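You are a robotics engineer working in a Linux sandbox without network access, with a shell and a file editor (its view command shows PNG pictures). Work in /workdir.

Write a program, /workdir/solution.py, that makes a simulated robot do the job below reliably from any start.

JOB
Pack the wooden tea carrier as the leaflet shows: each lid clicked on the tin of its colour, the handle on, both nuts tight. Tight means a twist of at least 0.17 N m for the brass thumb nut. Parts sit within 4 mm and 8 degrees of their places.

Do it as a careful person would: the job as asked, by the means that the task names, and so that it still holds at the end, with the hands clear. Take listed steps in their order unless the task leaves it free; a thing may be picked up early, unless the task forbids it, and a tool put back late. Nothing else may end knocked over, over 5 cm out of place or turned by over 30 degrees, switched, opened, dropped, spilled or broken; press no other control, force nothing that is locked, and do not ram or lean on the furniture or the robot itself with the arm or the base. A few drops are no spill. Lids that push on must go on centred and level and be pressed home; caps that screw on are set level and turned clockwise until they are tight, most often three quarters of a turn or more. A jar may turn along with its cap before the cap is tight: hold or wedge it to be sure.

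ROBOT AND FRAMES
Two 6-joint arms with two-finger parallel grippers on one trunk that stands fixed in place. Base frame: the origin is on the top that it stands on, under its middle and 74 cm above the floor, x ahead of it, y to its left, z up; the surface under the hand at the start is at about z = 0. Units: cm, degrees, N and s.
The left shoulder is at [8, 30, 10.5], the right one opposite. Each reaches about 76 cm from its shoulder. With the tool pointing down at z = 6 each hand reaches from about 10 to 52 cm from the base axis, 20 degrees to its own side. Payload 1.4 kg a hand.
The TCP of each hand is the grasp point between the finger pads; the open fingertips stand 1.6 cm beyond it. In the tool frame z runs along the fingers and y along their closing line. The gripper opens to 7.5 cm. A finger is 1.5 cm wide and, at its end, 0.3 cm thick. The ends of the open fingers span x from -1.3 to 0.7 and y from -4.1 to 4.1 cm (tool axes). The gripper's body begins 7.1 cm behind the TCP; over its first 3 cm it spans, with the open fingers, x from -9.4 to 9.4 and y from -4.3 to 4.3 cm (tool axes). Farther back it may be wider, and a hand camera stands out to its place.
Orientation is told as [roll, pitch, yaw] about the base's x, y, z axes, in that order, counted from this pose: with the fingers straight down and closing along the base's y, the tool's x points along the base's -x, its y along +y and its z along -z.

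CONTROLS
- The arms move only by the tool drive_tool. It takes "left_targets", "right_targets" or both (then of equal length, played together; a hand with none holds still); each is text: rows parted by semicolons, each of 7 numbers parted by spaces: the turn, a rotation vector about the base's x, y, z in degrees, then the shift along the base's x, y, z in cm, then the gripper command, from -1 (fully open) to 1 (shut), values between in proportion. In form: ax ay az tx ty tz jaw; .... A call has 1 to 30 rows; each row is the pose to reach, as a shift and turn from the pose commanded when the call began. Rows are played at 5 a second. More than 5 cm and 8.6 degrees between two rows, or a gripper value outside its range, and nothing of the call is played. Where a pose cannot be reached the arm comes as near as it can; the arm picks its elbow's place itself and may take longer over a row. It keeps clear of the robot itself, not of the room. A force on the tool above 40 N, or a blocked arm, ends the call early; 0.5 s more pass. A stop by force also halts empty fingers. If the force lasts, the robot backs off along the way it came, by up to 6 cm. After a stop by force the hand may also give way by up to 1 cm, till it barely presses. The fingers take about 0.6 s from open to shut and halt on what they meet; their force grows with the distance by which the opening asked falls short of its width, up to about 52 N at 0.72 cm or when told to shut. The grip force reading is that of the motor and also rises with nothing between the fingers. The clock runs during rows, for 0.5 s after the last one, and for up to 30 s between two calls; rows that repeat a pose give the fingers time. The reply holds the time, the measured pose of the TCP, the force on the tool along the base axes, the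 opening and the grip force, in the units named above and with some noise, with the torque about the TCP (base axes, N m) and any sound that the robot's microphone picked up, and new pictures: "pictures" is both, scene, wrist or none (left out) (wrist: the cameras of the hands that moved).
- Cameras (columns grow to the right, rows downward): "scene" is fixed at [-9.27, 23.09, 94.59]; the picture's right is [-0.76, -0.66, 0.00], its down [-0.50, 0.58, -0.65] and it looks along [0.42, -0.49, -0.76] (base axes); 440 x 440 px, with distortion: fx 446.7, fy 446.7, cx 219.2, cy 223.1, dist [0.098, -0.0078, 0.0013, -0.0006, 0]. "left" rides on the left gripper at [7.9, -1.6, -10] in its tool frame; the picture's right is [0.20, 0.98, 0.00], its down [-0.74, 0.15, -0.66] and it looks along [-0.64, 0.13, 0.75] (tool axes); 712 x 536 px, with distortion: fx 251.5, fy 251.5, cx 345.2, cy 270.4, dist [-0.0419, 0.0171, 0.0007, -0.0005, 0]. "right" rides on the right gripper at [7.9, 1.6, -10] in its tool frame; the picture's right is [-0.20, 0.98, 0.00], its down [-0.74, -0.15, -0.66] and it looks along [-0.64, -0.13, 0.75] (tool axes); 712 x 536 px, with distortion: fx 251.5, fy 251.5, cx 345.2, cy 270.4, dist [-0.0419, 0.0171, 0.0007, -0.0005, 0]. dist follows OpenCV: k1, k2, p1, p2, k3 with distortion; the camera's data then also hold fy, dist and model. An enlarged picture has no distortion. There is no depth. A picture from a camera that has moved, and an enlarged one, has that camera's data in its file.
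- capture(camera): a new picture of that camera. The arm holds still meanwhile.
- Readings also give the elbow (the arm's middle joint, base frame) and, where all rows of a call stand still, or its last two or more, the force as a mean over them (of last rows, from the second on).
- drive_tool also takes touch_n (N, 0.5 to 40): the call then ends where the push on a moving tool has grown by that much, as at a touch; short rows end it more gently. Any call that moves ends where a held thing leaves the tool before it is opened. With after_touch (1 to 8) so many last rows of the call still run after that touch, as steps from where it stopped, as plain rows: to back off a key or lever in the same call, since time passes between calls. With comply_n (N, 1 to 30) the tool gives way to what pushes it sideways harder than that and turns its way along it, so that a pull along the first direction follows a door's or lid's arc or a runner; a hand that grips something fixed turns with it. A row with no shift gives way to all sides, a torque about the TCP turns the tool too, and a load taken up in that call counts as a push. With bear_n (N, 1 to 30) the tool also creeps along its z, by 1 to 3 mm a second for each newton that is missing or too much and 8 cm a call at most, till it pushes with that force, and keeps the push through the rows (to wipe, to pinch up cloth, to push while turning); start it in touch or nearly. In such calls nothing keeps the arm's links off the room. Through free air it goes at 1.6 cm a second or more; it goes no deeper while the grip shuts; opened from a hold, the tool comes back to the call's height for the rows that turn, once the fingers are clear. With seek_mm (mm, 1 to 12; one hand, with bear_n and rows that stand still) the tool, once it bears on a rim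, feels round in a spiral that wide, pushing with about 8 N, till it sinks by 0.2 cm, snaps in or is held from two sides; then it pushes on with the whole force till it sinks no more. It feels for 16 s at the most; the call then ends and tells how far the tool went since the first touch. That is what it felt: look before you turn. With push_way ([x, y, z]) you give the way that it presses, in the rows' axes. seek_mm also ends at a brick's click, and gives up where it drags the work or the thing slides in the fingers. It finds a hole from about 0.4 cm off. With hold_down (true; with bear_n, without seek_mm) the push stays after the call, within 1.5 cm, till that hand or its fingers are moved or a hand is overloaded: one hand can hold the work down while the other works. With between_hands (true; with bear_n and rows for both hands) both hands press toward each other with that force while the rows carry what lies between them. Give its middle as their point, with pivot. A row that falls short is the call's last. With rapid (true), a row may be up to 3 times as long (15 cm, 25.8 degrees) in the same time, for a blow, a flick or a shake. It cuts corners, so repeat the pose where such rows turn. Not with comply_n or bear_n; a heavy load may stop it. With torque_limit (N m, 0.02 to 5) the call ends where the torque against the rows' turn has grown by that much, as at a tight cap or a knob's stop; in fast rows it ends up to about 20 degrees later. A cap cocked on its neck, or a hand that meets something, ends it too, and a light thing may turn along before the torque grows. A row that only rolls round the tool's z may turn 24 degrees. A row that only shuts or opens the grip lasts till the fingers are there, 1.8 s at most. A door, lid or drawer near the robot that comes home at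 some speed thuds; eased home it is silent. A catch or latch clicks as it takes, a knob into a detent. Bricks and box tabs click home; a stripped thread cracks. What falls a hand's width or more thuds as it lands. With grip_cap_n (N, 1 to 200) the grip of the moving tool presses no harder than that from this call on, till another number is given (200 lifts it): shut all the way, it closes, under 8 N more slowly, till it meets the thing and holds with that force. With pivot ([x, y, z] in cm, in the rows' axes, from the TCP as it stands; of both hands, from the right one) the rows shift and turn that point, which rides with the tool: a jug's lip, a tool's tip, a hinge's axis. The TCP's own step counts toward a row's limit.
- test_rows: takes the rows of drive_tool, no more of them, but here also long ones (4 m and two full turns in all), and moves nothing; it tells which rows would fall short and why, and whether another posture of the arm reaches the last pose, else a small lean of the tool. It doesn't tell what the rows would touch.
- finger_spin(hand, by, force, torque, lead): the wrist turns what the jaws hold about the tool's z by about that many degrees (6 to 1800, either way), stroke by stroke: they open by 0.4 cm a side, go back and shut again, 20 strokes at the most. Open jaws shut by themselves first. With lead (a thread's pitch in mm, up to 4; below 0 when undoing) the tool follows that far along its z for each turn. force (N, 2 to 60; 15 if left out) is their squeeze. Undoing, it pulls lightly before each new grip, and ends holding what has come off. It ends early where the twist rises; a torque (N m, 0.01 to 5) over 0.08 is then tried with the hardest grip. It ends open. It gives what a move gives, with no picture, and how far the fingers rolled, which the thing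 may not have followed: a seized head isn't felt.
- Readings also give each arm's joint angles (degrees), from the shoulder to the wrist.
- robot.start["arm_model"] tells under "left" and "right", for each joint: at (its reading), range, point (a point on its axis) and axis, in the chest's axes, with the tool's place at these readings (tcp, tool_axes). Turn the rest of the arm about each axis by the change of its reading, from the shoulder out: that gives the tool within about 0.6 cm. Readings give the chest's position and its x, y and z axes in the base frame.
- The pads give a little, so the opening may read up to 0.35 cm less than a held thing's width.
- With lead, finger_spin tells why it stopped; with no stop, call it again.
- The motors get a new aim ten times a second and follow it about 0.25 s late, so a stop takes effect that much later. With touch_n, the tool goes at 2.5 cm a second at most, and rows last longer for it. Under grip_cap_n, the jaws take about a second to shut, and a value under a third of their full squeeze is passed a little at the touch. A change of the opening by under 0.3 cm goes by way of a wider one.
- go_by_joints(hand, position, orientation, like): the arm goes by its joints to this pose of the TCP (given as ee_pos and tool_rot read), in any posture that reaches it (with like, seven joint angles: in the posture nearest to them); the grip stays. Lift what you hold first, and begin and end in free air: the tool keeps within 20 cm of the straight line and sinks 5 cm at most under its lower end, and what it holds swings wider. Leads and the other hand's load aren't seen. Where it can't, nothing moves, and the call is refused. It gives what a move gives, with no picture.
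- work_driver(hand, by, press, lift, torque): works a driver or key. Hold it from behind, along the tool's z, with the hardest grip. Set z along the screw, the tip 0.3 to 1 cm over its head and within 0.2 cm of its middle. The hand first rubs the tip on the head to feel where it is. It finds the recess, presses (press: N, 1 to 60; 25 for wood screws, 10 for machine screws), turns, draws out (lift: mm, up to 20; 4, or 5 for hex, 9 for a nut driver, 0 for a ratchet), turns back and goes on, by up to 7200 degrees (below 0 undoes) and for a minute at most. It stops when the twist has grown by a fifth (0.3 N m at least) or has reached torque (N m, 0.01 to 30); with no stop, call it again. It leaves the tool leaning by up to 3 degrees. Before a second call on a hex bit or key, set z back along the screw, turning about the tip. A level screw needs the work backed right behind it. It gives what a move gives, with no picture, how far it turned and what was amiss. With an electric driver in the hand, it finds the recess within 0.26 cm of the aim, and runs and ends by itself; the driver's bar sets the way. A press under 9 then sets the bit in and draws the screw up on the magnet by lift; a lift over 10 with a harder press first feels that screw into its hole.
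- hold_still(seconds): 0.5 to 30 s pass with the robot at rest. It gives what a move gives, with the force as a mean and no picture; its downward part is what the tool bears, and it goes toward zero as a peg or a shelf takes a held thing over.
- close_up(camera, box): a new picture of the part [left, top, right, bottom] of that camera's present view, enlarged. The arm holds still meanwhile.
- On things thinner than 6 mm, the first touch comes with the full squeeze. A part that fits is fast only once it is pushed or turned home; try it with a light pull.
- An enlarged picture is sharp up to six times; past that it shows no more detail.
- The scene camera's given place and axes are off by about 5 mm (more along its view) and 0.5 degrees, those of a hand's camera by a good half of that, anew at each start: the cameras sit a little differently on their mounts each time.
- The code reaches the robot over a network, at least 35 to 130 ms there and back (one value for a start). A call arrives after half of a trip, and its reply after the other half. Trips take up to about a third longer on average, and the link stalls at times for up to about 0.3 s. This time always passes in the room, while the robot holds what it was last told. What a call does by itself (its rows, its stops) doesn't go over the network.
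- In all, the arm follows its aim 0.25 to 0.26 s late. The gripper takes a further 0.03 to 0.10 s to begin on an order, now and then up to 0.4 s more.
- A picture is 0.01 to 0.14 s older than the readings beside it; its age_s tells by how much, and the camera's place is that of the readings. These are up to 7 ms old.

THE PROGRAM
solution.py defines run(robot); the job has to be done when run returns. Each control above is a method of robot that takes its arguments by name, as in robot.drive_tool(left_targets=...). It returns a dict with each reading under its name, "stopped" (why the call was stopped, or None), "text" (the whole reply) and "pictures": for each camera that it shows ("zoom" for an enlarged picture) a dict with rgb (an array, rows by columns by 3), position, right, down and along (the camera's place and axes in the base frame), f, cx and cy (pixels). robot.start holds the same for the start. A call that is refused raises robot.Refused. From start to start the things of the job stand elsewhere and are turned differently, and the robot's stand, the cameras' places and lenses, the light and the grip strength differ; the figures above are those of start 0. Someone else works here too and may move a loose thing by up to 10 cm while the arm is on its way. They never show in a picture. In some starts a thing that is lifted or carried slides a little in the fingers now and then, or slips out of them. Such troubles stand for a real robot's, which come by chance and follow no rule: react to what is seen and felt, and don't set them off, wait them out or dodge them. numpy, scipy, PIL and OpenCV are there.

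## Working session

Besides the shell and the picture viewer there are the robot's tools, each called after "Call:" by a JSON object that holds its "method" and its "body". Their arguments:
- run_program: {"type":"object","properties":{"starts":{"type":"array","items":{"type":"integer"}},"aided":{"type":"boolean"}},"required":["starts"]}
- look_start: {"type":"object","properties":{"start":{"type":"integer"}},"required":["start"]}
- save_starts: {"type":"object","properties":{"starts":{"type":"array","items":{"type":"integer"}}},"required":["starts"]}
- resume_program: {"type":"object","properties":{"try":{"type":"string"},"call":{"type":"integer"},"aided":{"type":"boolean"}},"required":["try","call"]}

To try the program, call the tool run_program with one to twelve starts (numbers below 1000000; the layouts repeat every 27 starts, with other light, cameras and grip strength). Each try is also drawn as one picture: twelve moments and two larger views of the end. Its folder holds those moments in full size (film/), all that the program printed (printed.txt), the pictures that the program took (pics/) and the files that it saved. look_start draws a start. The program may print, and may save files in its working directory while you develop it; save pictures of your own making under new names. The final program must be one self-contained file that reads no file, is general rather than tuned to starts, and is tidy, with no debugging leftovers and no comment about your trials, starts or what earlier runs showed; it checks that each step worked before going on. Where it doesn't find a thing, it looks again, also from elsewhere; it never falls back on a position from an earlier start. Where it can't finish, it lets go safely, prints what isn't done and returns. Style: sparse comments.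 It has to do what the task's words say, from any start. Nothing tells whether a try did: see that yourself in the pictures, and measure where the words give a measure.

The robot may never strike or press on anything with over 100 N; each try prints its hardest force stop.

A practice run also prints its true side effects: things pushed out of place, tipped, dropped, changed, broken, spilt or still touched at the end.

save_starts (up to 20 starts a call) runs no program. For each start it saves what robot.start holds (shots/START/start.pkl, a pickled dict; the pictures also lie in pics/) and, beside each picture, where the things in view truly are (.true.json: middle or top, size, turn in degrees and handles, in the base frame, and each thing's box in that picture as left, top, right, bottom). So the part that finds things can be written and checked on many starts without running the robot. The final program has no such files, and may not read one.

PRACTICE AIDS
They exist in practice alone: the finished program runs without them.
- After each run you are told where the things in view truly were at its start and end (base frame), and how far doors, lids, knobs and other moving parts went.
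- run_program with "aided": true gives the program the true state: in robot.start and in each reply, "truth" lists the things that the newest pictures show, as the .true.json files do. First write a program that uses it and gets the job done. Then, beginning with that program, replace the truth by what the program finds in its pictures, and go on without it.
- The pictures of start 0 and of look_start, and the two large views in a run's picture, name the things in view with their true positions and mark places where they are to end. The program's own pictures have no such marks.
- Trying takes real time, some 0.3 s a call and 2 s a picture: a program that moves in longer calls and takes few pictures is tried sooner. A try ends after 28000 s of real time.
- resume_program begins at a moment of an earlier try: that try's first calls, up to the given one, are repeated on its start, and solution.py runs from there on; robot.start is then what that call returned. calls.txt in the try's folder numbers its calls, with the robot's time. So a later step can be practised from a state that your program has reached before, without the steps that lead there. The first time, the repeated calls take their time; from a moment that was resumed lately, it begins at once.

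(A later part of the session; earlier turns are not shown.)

```bash
cd /workdir && cat src/f_plan.py src/g_scene.py src/h_arm.py
```

```text
# ---------------------------------------------------------------- planning

HOVER, CRUISE_FLOOR, JOINT_MARGIN, TIP_GAP = 16.5, 9.3, 0.3, 0.22
FIXTURES = [(Round([(6, 0, 0), (6, 7, 0), (4.5, 7.1, 0), (4.5, 95, 0)], shoulder=7), pose()),
            (Wall((0, 22, 0), -Y), pose())]


def gaps_to(P, obstacles, far=3.0):
    """The least distance of each row of points from the obstacles, up to far."""
    P = np.float32(P)
    best = np.full(len(P), far)
    low, high = P.min(1), P.max(1)
    for shape, T in obstacles:
        if np.isfinite(shape.reach):
            middle = apply(T, shape.height / 2 * Z)
            span = norm(T[:3, :2]) * shape.radius + abs(T[:3, 2]) * shape.height / 2 + far
            rows = ((low < middle + span) & (high > middle - span)).all(1)
            if rows.any():
                Q = P[rows][:, (P[rows, :, 2] < middle[2] + span[2]).any(0)]
                local = (Q - np.float32(T[:3, 3])) @ np.float32(T[:3, :3])
                best[rows] = np.minimum(best[rows], shape.distance(local).min(1))
        else:
            best = np.minimum(best, shape.distance(P[:, ::2]).min(1))
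    return best


def own_gap(tool, skin):
    """About how far the hand is from where the controller stops it, short of the arm's base and its plate."""
    x, y, z = np.moveaxis(np.float32(apply(tool, skin) - ARM_AXIS), -1, 0)
    dome = np.sqrt(x * x + y * y + np.maximum(z, 0) ** 2) - np.where(skin[:, 0] > 1, 6.0, 6.9)
    plate = corner_gap(corner_gap(abs(x) - 3.2, abs(y) - 9.2), z + 6.5) - 2
    return np.minimum(dome, plate).min(1)


class Planner:
    """Plans for one state of the hand: its opening, the skin of what it holds and what is in its way."""

    def __init__(self, scene, arm, without, width, load=np.zeros((0, 3))):
        self.errors, self.obstacles, self.clutter = scene.cal.errors, scene.obstacles(without), scene.clutter
        self.arm, self.width, self.skin, self.load = arm, width, hand_skin(width), load

    def solve(self, T):
        q = joints_for(T, self.errors)
        return q, (joint_room(q) > JOINT_MARGIN) & (norm((forward(q, self.errors) - T)[..., :3, 3]) < 0.03)

    def clearance(self, q, with_load=True):
        tool = forward(q, self.errors)
        skin = np.r_[self.skin, self.load] if with_load else self.skin
        camera = apply(tool, BODY_SKIN[-80:])[..., 2].min(1)
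        return np.min([gaps_to(apply(tool, skin), self.obstacles), own_gap(tool, self.skin[::2]) + 0.3, camera,
                       gaps_to(link_points(q, tool), self.obstacles, LINK_RADIUS + 3) - LINK_RADIUS], 0)

    def leaned(self, T, pivot):
        """The joints for these poses, each leaned outward about its pivot as little as the wrist needs."""
        lean = np.arange(0, 46, 1.0)
        hub = T[:, :3, 3] - T[:, :3, :3] @ TOOL - ARM_AXIS
        facing = turn(2, heading(hub))[:, None]
        R = facing @ turn(1, -lean) @ np.swapaxes(facing, -1, -2)
        arm = (R @ (T[:, :3, 3] - pivot)[:, None, :, None])[..., 0]
        q, ok = self.solve(pose(pivot[:, None] + arm, R @ T[:, None, :3, :3]))
        first = ok.argmax(1)
        return q[np.arange(len(T)), first], ok.any(1), lean[first]

    def rise(self, T, top=HOVER):
        """A path from T up to the cruising height, as straight as reach and obstacles allow, and its cost."""
        lift = np.linspace(0, max(top - T[2, 3], 0.01), int(max(top - T[2, 3], 0) / 0.8) + 2)
        out = unit((T[:3, 3] - ARM_AXIS) * [1, 1, 0])
        best = (None, np.inf)
        for drift, straight in ((0, 0), (-0.4, 3), (0.4, 3), (-0.9, 3), (0.9, 3), (-1.0, 7), (1.0, 7), (-1.6, 2.5)):
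            poses = shifted(np.repeat(T[None], len(lift), 0), lift[:, None] * Z + drift * np.maximum(lift - straight, 0)[:, None] * out)
            q, ok, lean = self.leaned(poses, poses[:, :3, 3])
            if ok.all():
                gaps = self.clearance(q)
                wanted = np.minimum(gaps[0] + 0.15 * lift, 1.3)
                cost = 8 * np.maximum(wanted - gaps, 0).max() + lean.max() / 18 + abs(drift) / 2
                best = min(best, (q, cost if gaps.min() > min(gaps[0] - 0.1, 0.1) else np.inf), key=lambda option: option[1])
                if best[1] < 0.5:
                    break
        return best

    def cross(self, a, b):
        """A path between two raised postures that stays above all low things, and its clearance."""
        t = np.linspace(0, 1, int(norm((b - a) * [1, 1, 1, 0.5, 0.5, 0.3]) / 2.5) + 8)[:, None]
        bump = np.sin(np.pi / 2 * np.minimum(1, 4 * np.minimum(t, 1 - t)))
        best = (np.inf,)
        for back, up in sorted(itertools.product((0, 5, 11, -6, -13), (0, 5, 10, 17)), key=lambda o: abs(o[0]) + o[1]):
            if (abs(back) + up) / 25 > best[0]:
                break
            q = a + t * (b - a) + bump * np.array([0, -back, -up, back + up, 0, 0])
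            q = np.clip(q, np.minimum(JOINT_LOW, np.minimum(a, b)), np.maximum(JOINT_HIGH - JOINT_MARGIN, np.maximum(a, b)))
            lowest = apply(forward(q, self.errors), np.r_[self.skin[::4], self.load])[..., 2].min(1)
            gaps = np.minimum(self.clearance(q), lowest - min(CRUISE_FLOOR, lowest[0], lowest[-1]) + 2)
            wanted = np.minimum(np.minimum(gaps[0] + 10 * t, gaps[-1] + 10 * (1 - t))[:, 0], 2.0)
            best = min(best, (4 * np.maximum(wanted - gaps, 0).max() + (abs(back) + up) / 25, q, gaps.min()), key=lambda option: option[0])
        return best[1:]

    def rate(self, T, straight):
        """Costs of working at the poses T, which must be reached straight from above."""
        q, ok = self.solve(T)
        above, high = self.solve(shifted(T, straight * Z))
        ok &= high & (abs(q[:, 5]) < 113)
        gaps, free = np.full(len(T), -9.0), np.zeros(len(T))
        if ok.any():
            gaps[ok] = self.clearance(q[ok], with_load=False)
            free[ok] = gaps_to(apply(T[ok], self.skin[::2]), self.clutter, 1.0)
        spare = np.minimum(joint_room(q), joint_room(above))
        cost = (5 * np.maximum(1.1 - gaps, 0) ** 2 + 0.2 * (3 - gaps) + 0.8 * (1 - free)
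                + 0.2 * np.maximum(2.5 - spare, 0) + (q[:, 5] / 160) ** 2)
        return np.where(gaps > 0.1, cost, np.inf)

    def allowed(self, path):
        """Close to the arm's own base, the controller has the last word."""
        return own_gap(forward(path), self.skin[::2]).min() > 2.5 or self.arm.reaches(path[::-1], self.width)

    def choose(self, T, straight):
        """The best of these working poses: its cost, the pose and the path up from it."""
        cost, best = self.rate(T, straight), (np.inf, None, None)
        for i in np.argsort(cost)[:6]:
            if cost[i] >= best[0]:
                break
            path, penalty = self.rise(T[i])
            if path is None or not self.allowed(path):
                continue
            best = min(best, (cost[i] + penalty, T[i], path), key=lambda option: option[0])
            if penalty < 1.2:
                break
        return best


def grip_for(kind, lean, along=0.0):
    """The tool's pose in the frame of a part that it holds; the fingertips stay above the part's foot."""
    R = hand_pose(np.zeros(3), 0, lean)[:3, :3]
    tips = ((FINGER_SKIN - kind.pad) @ R[2]).min()
    return pose([along, 0, max(kind.height, TIP_GAP - tips)] - R @ kind.pad, R)


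def spun(T, yaws):
    return T @ pose(R=turn(2, np.array(yaws, float)))


# ---------------------------------------------------------------- what is where

class Thing:
    def __init__(self, kind, colour):
        self.kind, self.shape, self.colour = KINDS[kind], KINDS[kind].shape, colour
        self.name = f"{colour} {kind}" if kind in ("tin", "lid") else kind
        self.place, self.seat, self.last, self.done = None, None, None, False

    def lose(self, near):
        self.place, self.seat, self.last = None, None, np.array(near)


class Scene:
    """The things of the job. A loose one has a place on the table, a packed one a seat in the carrier's frame."""

    def __init__(self):
        self.cal = Calibration()
        self.things = [Thing(kind, colour) for kind, colours in (
            ("tin", TIN_SEATS), ("lid", TIN_SEATS), ("glass", ["yellow"] * len(SEATS["glass"])),
            ("infuser", ["black"]), ("handle", [None]), ("nut", ["yellow"] * 2)) for colour in colours]
        self.walls, self.clutter = [], []

    def of(self, kind):
        return [thing for thing in self.things if thing.kind.name == kind]

    def pose_of(self, thing):
        return thing.place if thing.seat is None else self.cal.carrier @ thing.seat

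    def parts(self, without=()):
        return [(t.shape, self.pose_of(t)) for t in self.things if t not in without and self.pose_of(t) is not None]

    def solids(self, without=()):
        return self.parts(without) + posts(self.cal.carrier)

    def obstacles(self, without=()):
        return self.solids(without) + [(CARRIER, self.cal.carrier)] + FIXTURES + self.walls

    def blockers(self, without=()):
        return [(shape, T) for shape, T in self.solids(without) if shape is not GLASS] + [(CARRIER, self.cal.carrier)]

    def free_seats(self, thing):
        seats = [pose((*spot, thing.kind.level)) for spot in SEATS.get(thing.kind.name) or [TIN_SEATS[thing.colour]]]
        taken = [other.seat[:2, 3] for other in self.of(thing.kind.name) if other.seat is not None and other is not thing]
        return [seat for seat in seats if all(norm(seat[:2, 3] - spot) > 1 for spot in taken)]

    def missing(self):
        return [thing for thing in self.things if self.pose_of(thing) is None]

    def search(self, views, wanted, area=TABLE):
        """Gives places to those of the wanted things that stand in the views."""
        grid = Grid(*area, 0.2)
        for kind in dict.fromkeys(thing.kind for thing in wanted):
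            things = [thing for thing in wanted if thing.kind is kind]
            solids = self.solids() + [(CARRIER, self.cal.carrier)] + FIXTURES + self.walls[:1]
            if kind.circle:
                P = ring_peaks(views, grid, *kind.circle)
                P = P[gaps_to(P[:, None] + 0.6 * Z, solids) > 0.7 * min(kind.shape.radius, 2)] if len(P) else P
                starts = [pose(p) for p in P[:2 * len(things) + 4]]
            else:
                starts = [carrier_pose(guess_board(views, BAR, light_wood, solids))]
            finds = [examine(views, kind, T, 0.3 if kind.circle else 0.6, self.blockers()) for T in starts]
            for support, T, colour in sorted(finds, key=lambda find: -find[0]):
                note("   cand", kind.name, T[:2, 3], round(support, 2), colour)  #DBG
                thing = next((t for t in things if t.place is None and t.colour == colour), None)
                if thing and support > 0.6 and gaps_to(T[None, None, :3, 3] + 0.6 * Z, self.solids())[0] > 0.7:
                    thing.place = T

    def bound(self, views):
        """Takes the room as free only a little beyond the things, and notes what else lies on the table."""
        right = min(T[1, 3] for _, T in self.solids())
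        self.walls[1:] = [(Wall((0, right - 9.5, 0), Y), pose())]
        self.clutter = [(Clutter(views, self.solids() + [(CARRIER, self.cal.carrier)]), pose())]


# ---------------------------------------------------------------- moving

class Mishap(Exception):
    """A step went wrong and may be tried again."""


def jaw_for(width):
    return 1 - 2 * min(width / FULL_OPENING, 1)


def rows_for(poses, origin, jaw):
    steps = [difference(T, origin) for T in poses]
    return ";".join(" ".join(f"{x:.3f}" for x in (*step[3:], *step[:3], jaw)) for step in steps)


class Arm:
    def __init__(self, robot, scene):
        self.robot, self.scene = robot, scene
        model = robot.start["arm_model"]["right"]
        tool = pose(np.add(model["tcp"], robot.start["chest position"]), np.transpose(model["tool_axes"]))
        self.mount = inverse(tool) @ camera_pose(robot.start["pictures"]["right"])
        self.jaw = -1.0
        self.take(robot.start)

    def take(self, reply):
        R = Rotation.from_euler("xyz", reply["right_tool_rot"], degrees=True).as_matrix()
        self.read = pose(reply["right_ee_pos"], R @ DOWN)
        self.q = nominal_joints(self.read)
        self.width, self.stopped = reply["right_grip_width"], reply.get("stopped")
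        self.force, self.torque = np.array(reply["right_force"]), np.array(reply["right_wrist_torque"])
        self.reply = reply

    @property
    def tool(self):
        return forward(self.q, self.scene.cal.errors)

    def joints(self, T):
        return np.clip(joints_for(T, self.scene.cal.errors), JOINT_LOW, JOINT_HIGH)

    def drive(self, poses, **options):
        """Plays poses of the readings' frame; each is sent as a step from where the tool is read to be."""
        origin = self.read
        for part in np.array_split(poses, (len(poses) + 29) // 30):
            self.take(self.robot.drive_tool(right_targets=rows_for(part, origin, self.jaw), **options))
            if self.stopped:
                break
            origin = part[-1]

    def reaches(self, path, width):
        """Whether the controller would let the hand down along this path, with a little to spare."""
        poses = forward(np.r_[np.linspace(self.q, path[0], 5)[1:], path[::-4][::-1]])
        poses = shifted(poses, 0.3 * unit(ARM_AXIS - poses[:, :3, 3]))
        return "body" not in self.robot.test_rows(right_targets=rows_for(poses, self.read, jaw_for(width)))["text"]

    def follow(self, *legs, rest=1, **options):
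        """Moves through legs of (joint path, cm a row), easing into and out of each."""
        poses, q = [], self.q
        for path, step in legs:
            path = np.vstack([q, path])
            knots = np.arange(len(path))
            fine = np.linspace(0, knots[-1], 8 * len(path) + 30)
            Q = np.array([np.interp(fine, knots, column) for column in path.T]).T
            T = forward(Q)
            turns = norm(rotvec(T[1:, :3, :3] @ np.swapaxes(T[:-1, :3, :3], 1, 2)))
            along = np.r_[0, np.cumsum(np.maximum(norm(np.diff(T[:, :3, 3], axis=0)), turns / 2.1) + 1e-9)]
            count = int(1.3 * along[-1] / step) + 1
            pace = np.minimum(1, np.minimum(np.arange(count) + 1, count - np.arange(count)) / 2.5)
            while along[-1] * pace.max() / pace.sum() > step:
                pace = np.insert(pace, len(pace) // 2, pace.max())
            marks = along[-1] * np.cumsum(pace) / pace.sum()
            poses += list(forward(np.array([np.interp(marks, along, column) for column in Q.T]).T))
            q = path[-1]
        self.drive(poses + poses[-1:] * rest, **options)

    def line(self, T):
        """The joint path of a straight move to T."""
        now = self.tool
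        gap = difference(T, now)
        return self.joints(np.array([nudged(now, gap * s) for s in np.linspace(0, 1, int(norm(gap[:3])) + 2)[1:]]))

    def step(self, shift, pace=1.0, **options):
        self.follow((self.line(shifted(self.tool, shift)), pace), **options)

    def settle(self, T, point, tolerance):
        """Nudges the tool to T until the point that rides with it is in place; the joints stick and slip."""
        T = forward(self.joints(T), self.scene.cal.errors)
        for _ in range(7):
            gap = apply(T, point) - apply(self.tool, point)
            note("      settle", gap, round(norm(difference(T, self.tool)[3:]), 1))  #DBG
            if norm(difference(T, self.tool)[3:]) > 0.7:
                self.follow((self.line(T), 1.0), rest=0)
            elif norm(gap[:2]) > tolerance or abs(gap[2]) > 0.1:
                self.step(gap, rest=0)
            else:
                break
            if self.stopped:
                break

    def open(self, width):
        self.jaw = jaw_for(width)
        self.drive([self.read])

    def shut(self, force):
        self.jaw = 1.0
        self.drive([self.read], grip_cap_n=force)

    def look(self):
        picture = self.robot.capture(camera="right")["pictures"]["right"]
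        return View(picture, self.mount, self.width).place(self.scene.cal.errors)
```

```bash
cd /workdir && cat src/i_job.py
```

```text
# ---------------------------------------------------------------- the job

FAST, CARRY, SLOW = 3.8, 2.8, 1.6
NEAR_LOOKS = [(azimuth, -20, 104, 86, 90, 0) for azimuth in (-95, -60, -25, 12, 50)]
FAR_LOOKS = [(azimuth, 10, 68, 86, 90, 0) for azimuth in (35, 5, -25, -55)]
HIGH_LOOKS = [(-50, 15, 64, 86, 55, 100), (-10, 12, 68, 86, 60, 100), (25, 12, 68, 86, 70, 105),
              (25, 12, 68, 86, 120, -100), (-15, 12, 68, 86, 115, -105), (-50, 12, 68, 86, 115, -105)]
LEANS = (0, 6, 12, 18, 24, 30, 36, 42, -8, -16)
RELEASE_GAP, PICK_GAP = 0.35, 0.75
AIMS = np.r_[np.zeros((4, 3)), 0.06 * ring(5), 0.12 * ring(6)]


def looks_at(place, errors):
    """Raised postures from which the hand camera sees this place on the table from different sides."""
    azimuth, radius = heading(place - ARM_AXIS[:2]), norm(place - ARM_AXIS[:2])
    for swing, q5, q6, back in ((0, 90, 0, 12), (-25, 70, -75, 2), (25, 110, 75, 2), (12, 90, 0, 20), (-12, 90, 0, 4)):
        q2 = np.interp(radius - back, (8, 20, 30, 42), (-36, -14, 6, 26))
        yield np.array([np.clip(azimuth + swing, -100, 55), q2, 81 - q2, 86, q5, q6])


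class Job:
    def __init__(self, robot):
        self.scene = Scene()
        self.arm = Arm(robot, self.scene)
        self.held, self.grip = None, None

    # ------------------------------------------------------------ getting about

    def planner(self, without=(), width=None):
        load = apply(self.grip, self.held.shape.skin()) if self.held else np.zeros((0, 3))
        return Planner(self.scene, self.arm, [self.held, *without], width or self.arm.width, load)

    def move(self, *legs, **options):
        self.arm.follow(*legs, **options)
        self.check_hold()
        if self.arm.stopped and "touch_n" not in options:
            raise Mishap(f"the arm was stopped ({self.arm.stopped})")

    def creep(self, T, touch, step=1.0):
        """Moves straight to T unless something is in the way. Friction alone may stop the arm, so it tries again."""
        for _ in range(6):
            before = self.arm.read[:3, 3]
            self.move((self.arm.line(T), step), touch_n=touch)
            if not self.arm.stopped:
                return True
            if norm(self.arm.read[:3, 3] - before) < 0.08:
                if touch > 11:
                    break
                touch += 4
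        return False

    def check_hold(self):
        if self.held and self.arm.width < self.held.kind.width - 1.6:
            thing, self.held = self.held, None
            thing.lose(self.arm.tool[:2, 3])
            raise Mishap(f"the {thing.name} slipped out")

    def way_up(self, planner):
        tool = self.arm.tool
        if tool[2, 3] > HOVER - 1:
            return self.arm.q[None]
        path = planner.rise(tool)[0]
        return self.arm.line(shifted(tool, (HOVER - tool[2, 3]) * Z)) if path is None else path[1:]

    def rise(self, planner):
        self.move((self.way_up(planner), SLOW))

    def travel(self, q):
        """Goes up to the cruising height, then over to q."""
        planner = self.planner()
        up = self.way_up(planner)
        path, gap = planner.cross(up[-1], np.array(q, float))
        note("   cross gap", round(gap, 2))  #DBG
        self.move((up, SLOW), (path[1:], CARRY if self.held else FAST))

    # ------------------------------------------------------------ looking

    def survey(self):
        arm, scene = self.arm, self.scene
        arm.follow(([arm.q + [0, -3, -14, 0, 0, 0] + (86 - arm.q[3]) / 2 * np.eye(6)[3]], SLOW))
        views = []
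        for q in NEAR_LOOKS + FAR_LOOKS:
            self.move(([q], FAST))
            views.append(arm.look())
        scene.cal = calibrate(views)
        leaflet = find_leaflet([view.place(scene.cal.errors) for view in views[2:]])
        scene.walls = [(leaflet, pose())]
        for q in HIGH_LOOKS:
            if self.planner().clearance(np.array([q], float))[0] > 2.9:
                self.travel(q)
                views.append(arm.look())
                self.track_carrier(views[-1])
        views = [view.place(scene.cal.errors) for view in views]
        scene.search(views, scene.missing())
        scene.bound(views)
        note("survey", scene.cal.state, leaflet.point, leaflet.normal, len(views), [t.name for t in scene.missing()])  #DBG

    def track_carrier(self, view):
        """The carrier's pose as this view has it, or None; it also improves the calibration."""
        scene = self.scene
        blockers = scene.parts([self.held]) + ([(self.held.shape, view.tool @ self.grip)] if self.held else [])
        scene.cal.loosen(0.03, 0.05)
        fit = scene.cal.match(view, blockers)
        note("   carrier", view.number, round(fit.support, 2), fit.count, difference(fit.pose, scene.cal.carrier), np.sqrt(np.diag(fit.cov)))  #DBG
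        if fit.support < 0.55 or fit.count < 50:
            return None
        relative = inverse(view.camera) @ fit.pose
        scene.cal.learn(view, fit)
        return view.place(scene.cal.errors).camera @ relative

    def locate(self, thing):
        """Looks where a loose thing is now."""
        view, T = self.arm.look(), thing.place
        for _ in range(3):
            before = T
            support, T, colour = examine([view], thing.kind, T, 0.3, self.scene.blockers([thing]))
            note("   locate", view.number, thing.name, round(support, 2), colour, difference(T, thing.place))  #DBG
            if norm(difference(T, before)[:2]) < 0.15:
                break
        if support < 0.45:
            thing.lose(thing.place[:2, 3])
            raise Mishap(f"the {thing.name} isn't where it was")
        thing.place = T

    def track_grip(self, view):
        """Measures how the held thing sits in the fingers."""
        thing, R = self.held, view.tool[:3, :3]
        axes = np.kron(np.eye(2), R)
        cov = axes @ spread(0.25, 0.12, 0.25, 0.7, 2.5, 0.01 if thing.kind.circle else 1) @ axes.T
        T = view.tool @ self.grip
        lever = np.eye(6)
        lever[:3, 3:] = np.radians(np.cross(np.eye(3), T[:3, 3] - apply(view.tool, thing.kind.pad))).T
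        fit = Fit([view], thing.shape, T, lever @ cov @ lever.T, 0.4)
        note("   grip", view.number, round(fit.support, 2), fit.count, axes.T @ difference(fit.pose, T), np.sqrt(np.diag(fit.cov)))  #DBG
        if fit.support > 0.45:
            self.grip = inverse(view.tool) @ fit.pose
        return fit.support > 0.45

    def find(self, thing):
        """Looks for a lost thing from several sides, first around where it was last known to be."""
        scene, views = self.scene, []
        for q in looks_at(thing.last, scene.cal.errors):
            if self.planner().clearance(q[None])[0] > 2:
                self.travel(q)
                views.append(self.arm.look())
                if len(views) > 1:
                    scene.search(views, [thing], (thing.last - 16, thing.last + 16))
                if thing.place is not None:
                    return
        raise Mishap(f"the {thing.name} wasn't found")

    # ------------------------------------------------------------ picking

    def plan_pick(self, thing, grip):
        """The best pose for this grip on the thing: its cost, the pose and the path up from it."""
        picker = self.planner([thing], thing.kind.width + 2 * PICK_GAP)
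        picker.load = apply(inverse(grip), thing.shape.skin())
        return picker.choose(spun(thing.place, thing.kind.yaws) @ grip, 2.0)

    def plan_put(self, thing, grip, target):
        below = [other for other in self.scene.things if other.seat is not None
                 and norm(self.scene.pose_of(other)[:2, 3] - target[:2, 3]) < 1]
        putter = self.planner([thing, *below], thing.kind.width + 2 * RELEASE_GAP)
        skin = thing.shape.skin()
        putter.load = apply(inverse(grip), skin[skin[:, 2] > 2.2])
        return putter.choose(spun(target, thing.kind.yaws) @ grip, thing.kind.rim + 0.4)

    def fetch(self, thing, seat):
        """Picks the thing up in a grip that also suits its seat, by way of a better spot on the table if need be."""
        kind, target = thing.kind, self.scene.cal.carrier @ seat
        puts = {lean: self.plan_put(thing, grip_for(kind, lean), target)[0] + abs(lean) / 12
                for lean in (LEANS if kind.leans else (0,))}
        for staged in (False, True):
            if thing.place is None:
                self.find(thing)
            picks = {lean: self.plan_pick(thing, grip_for(kind, lean)) for lean in LEANS}
            direct = min(puts, key=lambda lean: picks[lean][0] + puts[lean])
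            easiest = min(picks, key=lambda lean: picks[lean][0] + abs(lean) / 24)
            note("fetch", thing.name, "picks", np.array([p[0] for p in picks.values()]), "puts", np.array(list(puts.values())), direct, easiest)  #DBG
            if staged or picks[direct][0] + puts[direct] < picks[easiest][0] + min(puts.values()) + 3:
                return self.pick(thing, *picks[direct])
            self.pick(thing, *picks[easiest])
            self.set_down()

    def pick(self, thing, cost, T, path):
        arm, kind = self.arm, thing.kind
        if path is None:
            raise Mishap(f"the {thing.name} can't be reached")
        grip = inverse(thing.place) @ T
        note("pick", thing.name, thing.place[:2, 3], "cost", round(cost, 2), "q", path[0].round(), path[-1].round())  #DBG
        arm.jaw = jaw_for(kind.width + 2 * PICK_GAP)
        self.travel(path[-1])
        self.locate(thing)
        heights = forward(path, self.scene.cal.errors)[:, 2, 3]
        self.move((path[heights >= min(thing.shape.height + 2.8, heights[-1])][::-1], SLOW))
        self.locate(thing)
        T = thing.place @ grip
        if not self.creep(shifted(T, 0.3 * Z), 10):
            raise Mishap(f"the fingers met something at the {thing.name}")
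        arm.settle(T, kind.pad, 0.1)
        arm.shut(kind.force)
        note("   shut", arm.width, arm.reply["right_grip_force"], difference(arm.tool, T))  #DBG
        if abs(arm.width - kind.width + 0.15) > 0.5:
            arm.open(kind.width + 2 * PICK_GAP)
            raise Mishap(f"the {thing.name} wasn't gripped")
        grip = inverse(arm.tool) @ thing.place
        self.held, self.grip = thing, shifted(grip, -apply(grip, kind.height * Z)[1] * Y)

    # ------------------------------------------------------------ putting

    def tool_for(self, target):
        """The tool's pose that stands the held thing at the target with the least turn."""
        now = self.arm.tool @ self.grip
        R = upright(now) @ now[:3, :3]
        if not self.held.kind.circle:
            R = turn(2, (heading(target[:3, 0]) - heading(R[:, 0]) + 90) % 180 - 90) @ R
        return pose(target[:3, 3], R) @ inverse(self.grip)

    def height_over(self, target):
        return (self.arm.tool @ self.grip - target)[2, 3]

    def approach(self, target, height):
        """Brings the held thing to about this height above the target."""
        arm, scene = self.arm, self.scene
        for look in (True, False):
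            cost, T, path = self.plan_put(self.held, inverse(self.grip), target())
            if path is None:
                raise Mishap(f"the {self.held.name} can't be put in place in this grip")
            note("put", self.held.name, "cost", round(cost, 2), "q", path[0].round(), path[-1].round())  #DBG
            self.travel(path[-1])
            if look:
                view = arm.look()
                self.track_grip(view)
                self.track_carrier(view)
        above = forward(path, scene.cal.errors)[:, 2, 3] >= min(T[2, 3] + height, HOVER - 0.1)
        self.move((path[above][::-1], SLOW))

    def free_spots(self, thing):
        """Roomy places on the table where the arm reaches well, the best first."""
        spots = np.array([carrier_pose([*(ARM_AXIS + radius * turn(2, azimuth) @ X)[:2], azimuth + yaw])
                          for radius in range(22, 40, 3) for azimuth in range(-85, 60, 6)
                          for yaw in ((0,) if thing.kind.circle else (0, 45, -45))])
        room = gaps_to(apply(spots, thing.shape.skin()[::2]), self.scene.obstacles([thing]) + self.scene.clutter, 6.0)
        cost = norm(spots[:, :2, 3] - self.arm.tool[:2, 3]) / 60 + abs(norm(spots[:, :2, 3] - ARM_AXIS[:2]) - 28) / 10 - room
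        return spots[[i for i in np.argsort(cost) if room[i] > 1.5]]

    def set_down(self):
        thing = self.held
        spots = self.free_spots(thing)[:8]
        costs = [self.plan_put(thing, inverse(self.grip), spot)[0] + 0.2 * i for i, spot in enumerate(spots)]
        if not np.isfinite(min(costs, default=np.inf)):
            raise Mishap(f"there is no room to set the {thing.name} down")
        spot = spots[np.argmin(costs)]
        self.approach(lambda: spot, 2.0)
        self.track_grip(self.arm.look())
        self.creep(self.tool_for(shifted(spot, -0.3 * Z)), 6, 0.4)
        T = self.arm.tool @ self.grip
        thing.place = carrier_pose([*T[:2, 3], heading(T[:3, 0])])
        self.release()

    def sight(self, seat):
        """The seat's pose as seen now, together with the held thing."""
        view = self.arm.look()
        seen = self.track_carrier(view)
        self.track_grip(view)
        return (self.scene.cal.carrier if seen is None else seen) @ seat

    def feed(self, seat, floor):
        """Lowers the held thing in short steps to this height over its seat; where it catches, lifts it and aims anew."""
        arm, level = self.arm, self.held.kind.rim + 0.2
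        self.approach(lambda: self.scene.cal.carrier @ seat, level + 0.6)
        for attempt, offset in enumerate(AIMS):
            if attempt % 3 == 0:
                target = self.sight(seat)
            arm.settle(shifted(self.tool_for(target), offset + level * Z), self.grip[:3, 3], 0.05)
            asked = height = self.height_over(target)
            while asked > floor + 0.01 and height - asked < 0.3:
                drop = min(0.7, asked - floor)
                self.move((arm.line(shifted(arm.tool, -drop * Z)), 0.4), rest=0)
                asked, height = asked - drop, self.height_over(target)
                note("   peck", attempt, round(asked, 2), (arm.tool @ self.grip - target)[:3, 3], arm.force)  #DBG
            if height < floor + 0.25:
                return target
            level = height + 0.25
            arm.step((level - asked) * Z, rest=0)
        raise Mishap(f"the {self.held.name} didn't go in")

    def insert(self, seat):
        thing = self.held
        self.feed(seat, 0.05)
        target = self.sight(seat)
        note("   inserted", (self.arm.tool @ self.grip - target)[:3, 3], tilt(self.arm.tool @ self.grip), self.arm.force)  #DBG
        if self.height_over(target) > 0.45:
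            raise Mishap(f"the {thing.name} didn't go down")
        thing.seat = seat
        self.release()
        self.inspect(thing)
        thing.done = True

    def inspect(self, thing):
        view = self.arm.look()
        seen = self.track_carrier(view)
        T = (self.scene.cal.carrier if seen is None else seen) @ thing.seat
        fit = Fit([view], thing.shape, T, spread(.15, .15, .3, 1.5, 1.5, .01), 0.3, self.scene.solids([thing]) + [(CARRIER, self.scene.cal.carrier)])
        note("   seated", view.number, round(fit.support, 2), fit.count, difference(fit.pose, T))  #DBG

    def cap(self, seat):
        arm, thing = self.arm, self.held
        target = self.feed(seat, 0.4)
        for _ in range(9):
            arm.step(-0.25 * Z, 0.25)
            note("   press", (arm.tool @ self.grip - target)[:3, 3], tilt(arm.tool @ self.grip), arm.force, arm.width)  #DBG
            if arm.stopped or "click" in arm.reply["text"] or arm.force[2] > 28:
                break
        target = self.sight(seat)
        note("   pressed", (arm.tool @ self.grip - target)[:3, 3], tilt(arm.tool @ self.grip), arm.force)  #DBG
        arm.step(0.25 * _ * Z)
        thing.seat = seat
        self.release()
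        self.inspect(thing)
        thing.done = True

    def release(self):
        thing, self.held = self.held, None
        self.arm.open(self.arm.width + 0.15 + 2 * RELEASE_GAP)
        self.rise(self.planner([thing]))

    # ------------------------------------------------------------ the order of work

    def next_step(self, kind):
        """The thing and seat of this kind to do next: tight seats near the arm first, and near things."""
        scene = self.scene

        def cost(step):
            thing, seat = step
            near = 70 if thing.place is None else norm(thing.place[:2, 3] - ARM_AXIS[:2])
            return thing is not self.held, norm((scene.cal.carrier @ seat)[:2, 3] - ARM_AXIS[:2]) + near / 10

        return min(((t, seat) for t in scene.of(kind) if not t.done for seat in scene.free_seats(t)), key=cost, default=None)

    def pack(self):
        for kind, put in (("infuser", self.insert), ("glass", self.insert), ("tin", self.insert), ("lid", self.cap)):
            mishaps = 0
            while step := self.next_step(kind):
                thing, seat = step
                checkpoint(self)  #DBG
                try:
                    if self.held is not thing:
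                        self.fetch(thing, seat)
                    put(seat)
                except Mishap as mishap:
                    print(mishap)
                    note("MISHAP", mishap)  #DBG
                    mishaps += 1
                    if mishaps > 4:
                        return
        checkpoint(self)  #DBG


def run(robot):
    job = Job(robot)
    job.survey()
    job.pack()
```

```bash
cd /workdir && cat build.py devtail.py devhead.py 2>/dev/null; ls; cat lg.py sv.py dev.py off.py
```

```text
import glob, sys, pickle, zlib, base64
src = "".join(open(f).read() for f in sorted(glob.glob("/workdir/src/*.py")))
args = sys.argv[1:]
if args[:1] == ["final"]:
    src = "".join(l for l in src.splitlines(True) if "#DBG" not in l)
else:
    if args[:1] == ["resume"]:
        c = pickle.load(open(args[1] + "/ckpt.pkl", "rb"))[int(args[2])]; args = args[3:]
        print("resume at call", c["call"], "done", c["done"])
        src += "\n\nimport zlib, base64, pickle\nSAVED = pickle.loads(zlib.decompress(base64.b64decode(%r)))\n" % base64.b64encode(zlib.compress(pickle.dumps(c)))
        src += "\n\ndef run(robot):\n    restore(robot, SAVED).pack()\n"
    for f in args:
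        src += "\n\n" + open(f).read()
    src += open("/workdir/devtail.py").read()
compile(src, "solution.py", "exec")
open("/workdir/solution.py", "w").write(src)

import ast, builtins, dis, types, collections
code = compile(src, "solution.py", "exec"); ns = {"__name__": "x"}; exec(code, ns); used = collections.Counter()
def walk(c):
    for i in dis.get_instructions(c):
        if i.opname in ("LOAD_GLOBAL", "LOAD_NAME"): used[i.argval] += 1
        if i.opname == "LOAD_GLOBAL" and i.argval not in ns and not hasattr(builtins, i.argval): print("UNDEFINED", i.argval, c.co_name)
    for k in c.co_consts:
        if isinstance(k, types.CodeType): walk(k)
walk(code)
tree = ast.parse(src); known = {n.name for n in ast.walk(tree) if isinstance(n, ast.FunctionDef)}
known |= {n.attr for n in ast.walk(tree) if isinstance(n, ast.Attribute) and isinstance(n.ctx, ast.Store)}
known |= {n.id for n in ast.walk(tree) if isinstance(n, ast.Name) and isinstance(n.ctx, ast.Store)}
for n in ast.walk(tree):
    if isinstance(n, ast.Attribute) and n.attr not in known:
        base = n.value.id if isinstance(n.value, ast.Name) else n.value.attr if isinstance(n.value, ast.Attribute) else ""
        if base in ("self", "arm", "scene", "kind", "thing", "cal", "view", "planner", "job", "held"): print("UNKNOWN", base, n.attr, n.lineno)
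if args[:1] == ["final"]:
    attrs = {n.attr for n in ast.walk(tree) if isinstance(n, ast.Attribute) and isinstance(n.ctx, ast.Load)}
    print("unused:", [k for k in ns if not used[k] and not k.startswith("__") and k != "run"],
          [n.name for c in tree.body if isinstance(c, ast.ClassDef) for n in c.body if isinstance(n, ast.FunctionDef) and n.name not in attrs and n.name[0] != "_"])


# ================================================================ dev only
import pickle, time, traceback
np.set_printoptions(precision=2, suppress=True, linewidth=200)
_T0 = time.process_time()
_OUT = []


def note(*a):
    _OUT.append(" ".join(str(x) for x in a))


_CKPT, _BASE = [], [0]


def checkpoint(job):
    sc = job.scene
    _CKPT.append(dict(call=_BASE[0] + len(job.arm.robot.log) - 1, state=sc.cal.state.copy(), cov=sc.cal.cov.copy(), mount=job.arm.mount,
        things=[{k: v for k, v in vars(t).items() if k not in ("kind", "shape")} for t in sc.things],
        walls=[(w.point, w.normal) for w, _ in sc.walls], gap=np.uint8(np.clip(sc.clutter[0][0].gap * 20, 0, 255)), jaw=job.arm.jaw,
        held=job.held and sc.things.index(job.held), grip=job.grip, done=sum(t.done for t in sc.things)))
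    note("CHECKPOINT", len(_CKPT) - 1, "call", _CKPT[-1]["call"], "done", _CKPT[-1]["done"])


def restore(robot, c):
    job = Job.__new__(Job); sc = job.scene = Scene(); arm = job.arm = Arm.__new__(Arm)
    sc.cal.state, sc.cal.cov = c["state"], c["cov"]
    for t, d in zip(sc.things, c["things"]): vars(t).update(d)
    sc.walls = [(Wall(*w), pose()) for w in c["walls"]]
    cl = Clutter.__new__(Clutter); cl.grid, cl.gap = Grid(*TABLE, 0.4), np.float32(c["gap"]) / 20; sc.clutter = [(cl, pose())]
    job.held, job.grip = (None if c["held"] is None else sc.things[c["held"]]), c["grip"]
    arm.robot, arm.scene, arm.mount, arm.jaw, arm.heard = robot, sc, c["mount"], c["jaw"], set()
    arm.take(robot.hold_still(seconds=0.5)); _BASE[0] = c["call"]
    robot.log[0]["mount"] = c["mount"]
    return job


class Recorder:
    def __init__(self, robot):
        self.robot, self.log, self.start, self.Refused = robot, [], robot.start, robot.Refused
        self.shots = 0
        self.keep(robot.start, "start", {})

    def keep(self, rep, name, kw):
        e = {k: v for k, v in rep.items() if k != "pictures"}
        e["pictures"] = {c: {k: v for k, v in d.items() if k != "rgb"} for c, d in (rep.get("pictures") or {}).items()}
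        for c, d in (rep.get("pictures") or {}).items():
            if c in ("right", "zoom"):
                d["number"] = "#%d" % self.shots
                self.shots += 1
        e.update(call=len(self.log), name=name, kw=kw)
        self.log.append(e)
        lines = [l for l in rep.get("text", "").split("\n") if not l.startswith(("left_", "right_", "time_s", "chest", "right joints"))]
        if lines and name not in ("start", "capture", "close_up", "test_rows") or rep.get("stopped"):
            note("   >> call", e["call"], name, "t", rep.get("time_s"), rep.get("right_ee_pos"), rep.get("right_force"), "|", " / ".join(lines).replace("the force on the tool changed by as much as was asked; the commanded pose now lies on the row's line, as far along as the tool got", "TOUCH"))
        return rep

    def __getattr__(self, name):
        return lambda **kw: self.keep(getattr(self.robot, name)(**kw), name, kw)


_run = run


def run(robot):
    rec = Recorder(robot)
    try:
        _run(rec)
    except BaseException:
        note(traceback.format_exc())
        print(traceback.format_exc()[-200:])
    finally:
        pickle.dump(_CKPT, open("ckpt.pkl", "wb"))
        pickle.dump(rec.log, open("log.pkl", "wb"))
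        open("notes.txt", "w").write("\n".join(_OUT) + "\n")
        print("calls", len(rec.log), "shots", rec.shots, "cpu", round(time.process_time() - _T0))
base0.py
build.py
carfit.pkl
dev.py
devtail.py
exp1.py
exp2.py
kin.py
kin2.py
lay.py
lg.py
mont.py
off.py
pics
prof.py
runs
shots
solution.py
src
start0
sv.py
t1.py
t10.py
t11.py
t12.py
t13.py
t14.py
t15.py
t16.py
t17.py
t18.py
t19.py
t2.py
t20.py
t21.py
t3.py
t4.py
t5.py
t6.py
t7.py
t8.py
t9.py
v
vis0.py
import pickle,sys,numpy as np
np.set_printoptions(precision=2,suppress=True,linewidth=200)
L=pickle.load(open(sys.argv[1]+'/log.pkl','rb'))
a=int(sys.argv[2]); b=int(sys.argv[3]) if len(sys.argv)>3 else None
for e in L[a:b]:
    kw=dict(e['kw']); rows=kw.pop('right_targets','').split(';')
    print(e['call'],e['name'],kw,len(rows),'['+rows[-1]+']','t',e.get('time_s'),e.get('right_ee_pos'),e.get('right_tool_rot'),'F',e.get('right_force'),'T',e.get('right_wrist_torque'),'w',e.get('right_grip_width'),e.get('right_grip_force'),(e.get('stopped') or '')[:70])
from dev import *
run=sys.argv[1]; L,V=load_run(run)
sc=float(os.environ.get('SC',1))
mont([canvas(V[int(i)],sc) for i in sys.argv[2:]],'v/a.png',int(os.environ.get('N',2)),1)
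import glob, json, pickle, sys, os, time
import numpy as np, cv2
np.set_printoptions(precision=3,suppress=True,linewidth=170)
SRC="def note(*a): pass\ndef checkpoint(*a): pass\n"+"".join(open(f).read() for f in sorted(glob.glob("/workdir/src/*.py")))
open('/tmp/sol_lib.py','w').write(SRC); sys.path.insert(0,'/tmp')
from sol_lib import *
from mont import mont
def picture(path):
    d=json.load(open(path+'.json')); d['rgb']=cv2.imread(path+'.png')[...,::-1]; return d
def load_run(run,zoom=False):
    L=pickle.load(open(run+'/log.pkl','rb'))
    if 'mount' in L[0]: mount=L[0]['mount']
    else:
        m=L[0]['arm_model']['right']
        tool=pose(np.array(m['tcp'])+L[0]['chest position'],np.array(m['tool_axes']).T)
        mount=inverse(tool)@camera_pose(L[0]['pictures']['right'])
    fr=iter(sorted(glob.glob(run+'/pics/*_right.json'))); fz=iter(sorted(glob.glob(run+'/pics/*_zoom.json'))); V=[]; w=7.5
    for e in L:
        w=e.get('right_grip_width',w)
        for key,it in (('right',fr),('zoom',fz)):
            if key in e['pictures']:
                f=next(it)[:-5]
                if key=='zoom' and (not zoom or e['kw']['camera']!='right'): continue
                v=View(picture(f),mount,w); v.name=os.path.basename(f); v.entry=e; V.append(v)
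    return L,V
def truth(L):
    T={}
    for e in L:
        for t in e.get('truth',[]): T.setdefault((t['name'],round(t['centre'][0]/3) if 'glass' in t['name'] or 'nut' in t['name'] else 0,round(t['centre'][1]/3) if 'glass' in t['name'] or 'nut' in t['name'] else 0),t)
    return [t for t in T.values() if 'gift' not in t['name']]
def canvas(v,sc=1): return cv2.resize(np.ascontiguousarray(v.rgb[...,::-1]),None,fx=sc,fy=sc,interpolation=cv2.INTER_CUBIC)
def dots(im,v,P,sc=1,col=(0,255,0),r=12):
    for u in v.project(np.atleast_2d(P)):
        if abs(u).max()<5000: cv2.circle(im,(int(round(((u[0]+.5)*sc-.5)*16)),int(round(((u[1]+.5)*sc-.5)*16))),r,col,-1,cv2.LINE_AA,4)
    return im
def overlay(im,v,shape,T,sc=1,col=(0,255,0),r=12):
    P=apply(T,shape.edges(apply(inverse(T),v.eye))[0]); return dots(im,v,P[v.shows(P)],sc,col,r)
from dev import *
def layout(s):
    T={}
    for c in ['scene','right','left']:
        for t in json.load(open(f'shots/{s}/pics/000_{c}.true.json'))['things']: T[(t['name'],tuple(t['centre']))]=t
    T=list(T.values())
    car=[t for t in T if 'carrier' in t['name']][0]
    sc=Scene(); sc.cal=Calibration([*car['centre'][:2],car['yaw']])
    for t in T:
        for th in sc.things:
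            if th.place is None and (th.name in t['name']) and 'gift' not in t['name']:
                th.place=carrier_pose([*t['centre'][:2],t['yaw']]); break
    xs=[T[0,3] for _,T in sc.solids()]; ys=[T[1,3] for _,T in sc.solids()]
    sc.walls=[(Wall((max(xs)+6,0,0),(-.947,0,.32)),pose()),(Wall((0,min(ys)-9.5,0),Y),pose())]
    return sc
def fake_job(sc):
    job=Job.__new__(Job); job.scene=sc; job.held=None; job.grip=None
    return job
```

```bash
cd /workdir && ls runs runs/015_start2 && tail -60 runs/015_start2/notes.txt && cat runs/015_start2/printed.txt | tail -20
```

```text
runs:
001_start0
004_start2
005_start0
006_start1
006_start12
006_start14
006_start15
006_start22
006_start23
006_start4
006_start5
007_start0
008_start1
009_start1
010_start1
011_start1
012_start1
013_start1
013_start14
013_start2
013_start5
014_start12
014_start14
014_start2
014_start5
015_start12
015_start14
015_start2
015_start5

runs/015_start2:
calls.txt
ckpt.pkl
film
film.png
log.pkl
notes.txt
pics
printed.txt
solution.py
   grip #109 0.33 39 [-0.08  0.08  0.08  0.07 -0.65 -0.  ] [0.03 0.06 0.09 1.06 0.64 0.01]
   pressed [ 0.09 -0.19 -0.91] 0.9090559450620904 [-0.8  2.7 22. ]
   carrier #110 0.89 260 [ 0.    0.01  0.01  0.02 -0.04 -0.09] [0.02 0.01 0.04 0.1  0.1  0.07]
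   seated #110 0.68 116 [-0.11  0.08  0.21  0.13 -0.22  0.  ]
CHECKPOINT 16 call 413 done 14
fetch yellow lid picks [ inf  inf  inf  inf  inf  inf 0.2  0.32  inf  inf] puts [0.38 0.73 1.24 1.83 2.47 5.04 5.93 9.84 1.36 2.27] 36 36
pick yellow lid [ 60.27 -55.6 ] cost 0.2 q [-27.  55.  51.  40.  83. -11.] [-26.  47.  33.  66.  83. -11.]
   cross gap 3.0
   locate #111 yellow lid 0.86 yellow [ 0.19 -0.31  0.    0.    0.    0.  ]
   locate #111 yellow lid 0.87 yellow [ 0.2  -0.32  0.    0.    0.    0.  ]
   locate #112 yellow lid 0.95 yellow [0.02 0.25 0.   0.   0.   0.  ]
   locate #112 yellow lid 0.96 yellow [0.02 0.25 0.   0.   0.   0.  ]
      settle [ 0.04  0.03 -0.26] 0.2
      settle [-0.04 -0.05 -0.1 ] 0.3
   shut 5.12 28.0 [ 0.11 -0.01 -0.03 -0.15 -0.05  0.02]
put yellow lid cost 0.04 q [-56. -15. 147.  16. 102.  15.] [-56. -21. 117.  52. 102.  15.]
   cross gap 3.0
   grip #113 0.92 84 [ 0.03 -0.    0.11  0.05  0.1  -0.  ] [0.02 0.07 0.03 0.34 0.33 0.23]
   carrier #113 0.0 0 [ 0.  0.  0. -0.  0. -0.] [0.26 0.26 0.13 0.36 0.34 0.44]
put yellow lid cost 0.05 q [-70. -13. 144.  21.  68. -34.] [-69. -19. 114.  57.  68. -34.]
   cross gap 3.0
   grip #114 0.91 81 [-0.01  0.01 -0.   -0.01 -0.42 -0.  ] [0.06 0.04 0.03 0.33 0.34 0.24]
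   >> call 430 drive_tool t 684.4 [19.01, -53.54, 1.98] [-1.4, 0.3, -0.1] | stopped in row 10 (right hand): TOUCH
   >> call 431 drive_tool t 685.9 [18.96, -53.56, 1.98] [-0.5, 0.6, 1.2] | stopped in row 3 (right hand): TOUCH
fetch yellow lid picks [0.11 0.   0.   0.   0.   0.   0.05 0.21 0.56 1.  ] puts [0.38 0.73 1.24 1.83 2.47 5.04 5.93 9.84 1.36 2.27] 0 0
pick yellow lid [ 19.64 -54.64] cost 0.11 q [-61.  16. 111.  55.  90.  -1.] [-61.  10.  83.  86.  90.  -1.]
   cross gap 3.0
   locate #115 yellow lid 0.82 yellow [ 0.04  0.14  0.    0.    0.   -0.  ]
   locate #116 yellow lid 0.86 yellow [-0.07 -0.04  0.    0.    0.    0.  ]
      settle [ 0.07  0.02 -0.27] 0.4
      settle [ 0.02 -0.   -0.01] 0.3
   shut 5.09 28.7 [ 0.01  0.02 -0.02  0.22  0.15 -0.08]
put yellow lid cost 0.38 q [-29.  17.  96.  69.  90.  30.] [-29.  15.  78.  87.  90.  30.]
   cross gap 2.93
   grip #117 0.9 89 [ 0.    0.02  0.   -0.21  0.83 -0.  ] [0.02 0.04 0.05 0.64 0.59 0.03]
   carrier #117 0.85 165 [ 0.01  0.06 -0.   -0.02 -0.02  0.02] [0.03 0.03 0.05 0.12 0.09 0.2 ]
put yellow lid cost 0.38 q [-29.  16.  97.  69.  90.  31.] [-28.  14.  79.  86.  90.  31.]
   cross gap 2.92
   carrier #118 0.74 130 [ 0.02  0.01 -0.02 -0.1   0.05  0.02] [0.03 0.02 0.03 0.11 0.08 0.19]
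   grip #118 0.95 95 [ 0.02  0.   -0.03 -0.23  0.41 -0.  ] [0.02 0.04 0.05 0.63 0.59 0.01]
      settle [ 0.06 -0.01 -1.35] 0.4
      settle [-0.05  0.05 -0.06] 0.4
      settle [-0.05 -0.01  0.08] 0.4
   peck 0 0.4 [-0.07  0.07  0.43] [ 0.6 -1.1  0.6]
   press [-0.06  0.01  0.29] 0.404153584762477 [ 0.5 -0.3  1.3] 5.08
   >> call 452 drive_tool t 718.0 [33.21, -42.31, 7.84] [-1.7, 0.3, 3.4] | heard: snap
   press [-0.05  0.04  0.13] 0.4484507030325456 [-1.7  0.3  3.4] 5.08
   press [-0.1   0.01  0.06] 0.4032934615715923 [ 2.9 -1.5 11. ] 5.08
   press [-0.08  0.03 -0.01] 0.5794772527004176 [ 2.6 -1.8 13.8] 5.08
   press [-0.09  0.11 -0.12] 0.4880800945145522 [ 1.1 -1.3 16.5] 5.08
   press [-0.1   0.16 -0.34] 0.5913666708212216 [ 0.4 -2.3 17.9] 5.08
   press [-0.09  0.15 -0.51] 0.590987594626 [-0.5 -2.  19.2] 5.08
   press [-0.1   0.15 -0.77] 0.590690214427455 [ 0.7 -2.1 19.4] 5.08
   press [-0.14  0.17 -0.92] 0.7252489185978387 [ 0.4 -1.9 22.7] 5.09
   carrier #119 0.6 98 [-0.11  0.05 -0.15  0.05  0.44  0.23] [0.02 0.02 0.02 0.13 0.07 0.18]
   grip #119 0.33 37 [ 0.02  0.08  0.07 -0.05  0.43  0.  ] [0.03 0.07 0.1  0.96 0.77 0.01]
   pressed [-0.11  0.12 -0.73] 0.7387120181627678 [ 0.4 -1.9 22.7]
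   carrier #120 0.85 156 [-0.01 -0.05 -0.   -0.08 -0.02 -0.11] [0.03 0.03 0.05 0.12 0.09 0.22]
   seated #120 0.72 122 [ 0.04 -0.1   0.15  0.15 -0.29  0.  ]
CHECKPOINT 17 call 464 done 15
the glass isn't where it was
the green tin isn't where it was
calls 465 shots 121 cpu 109
```

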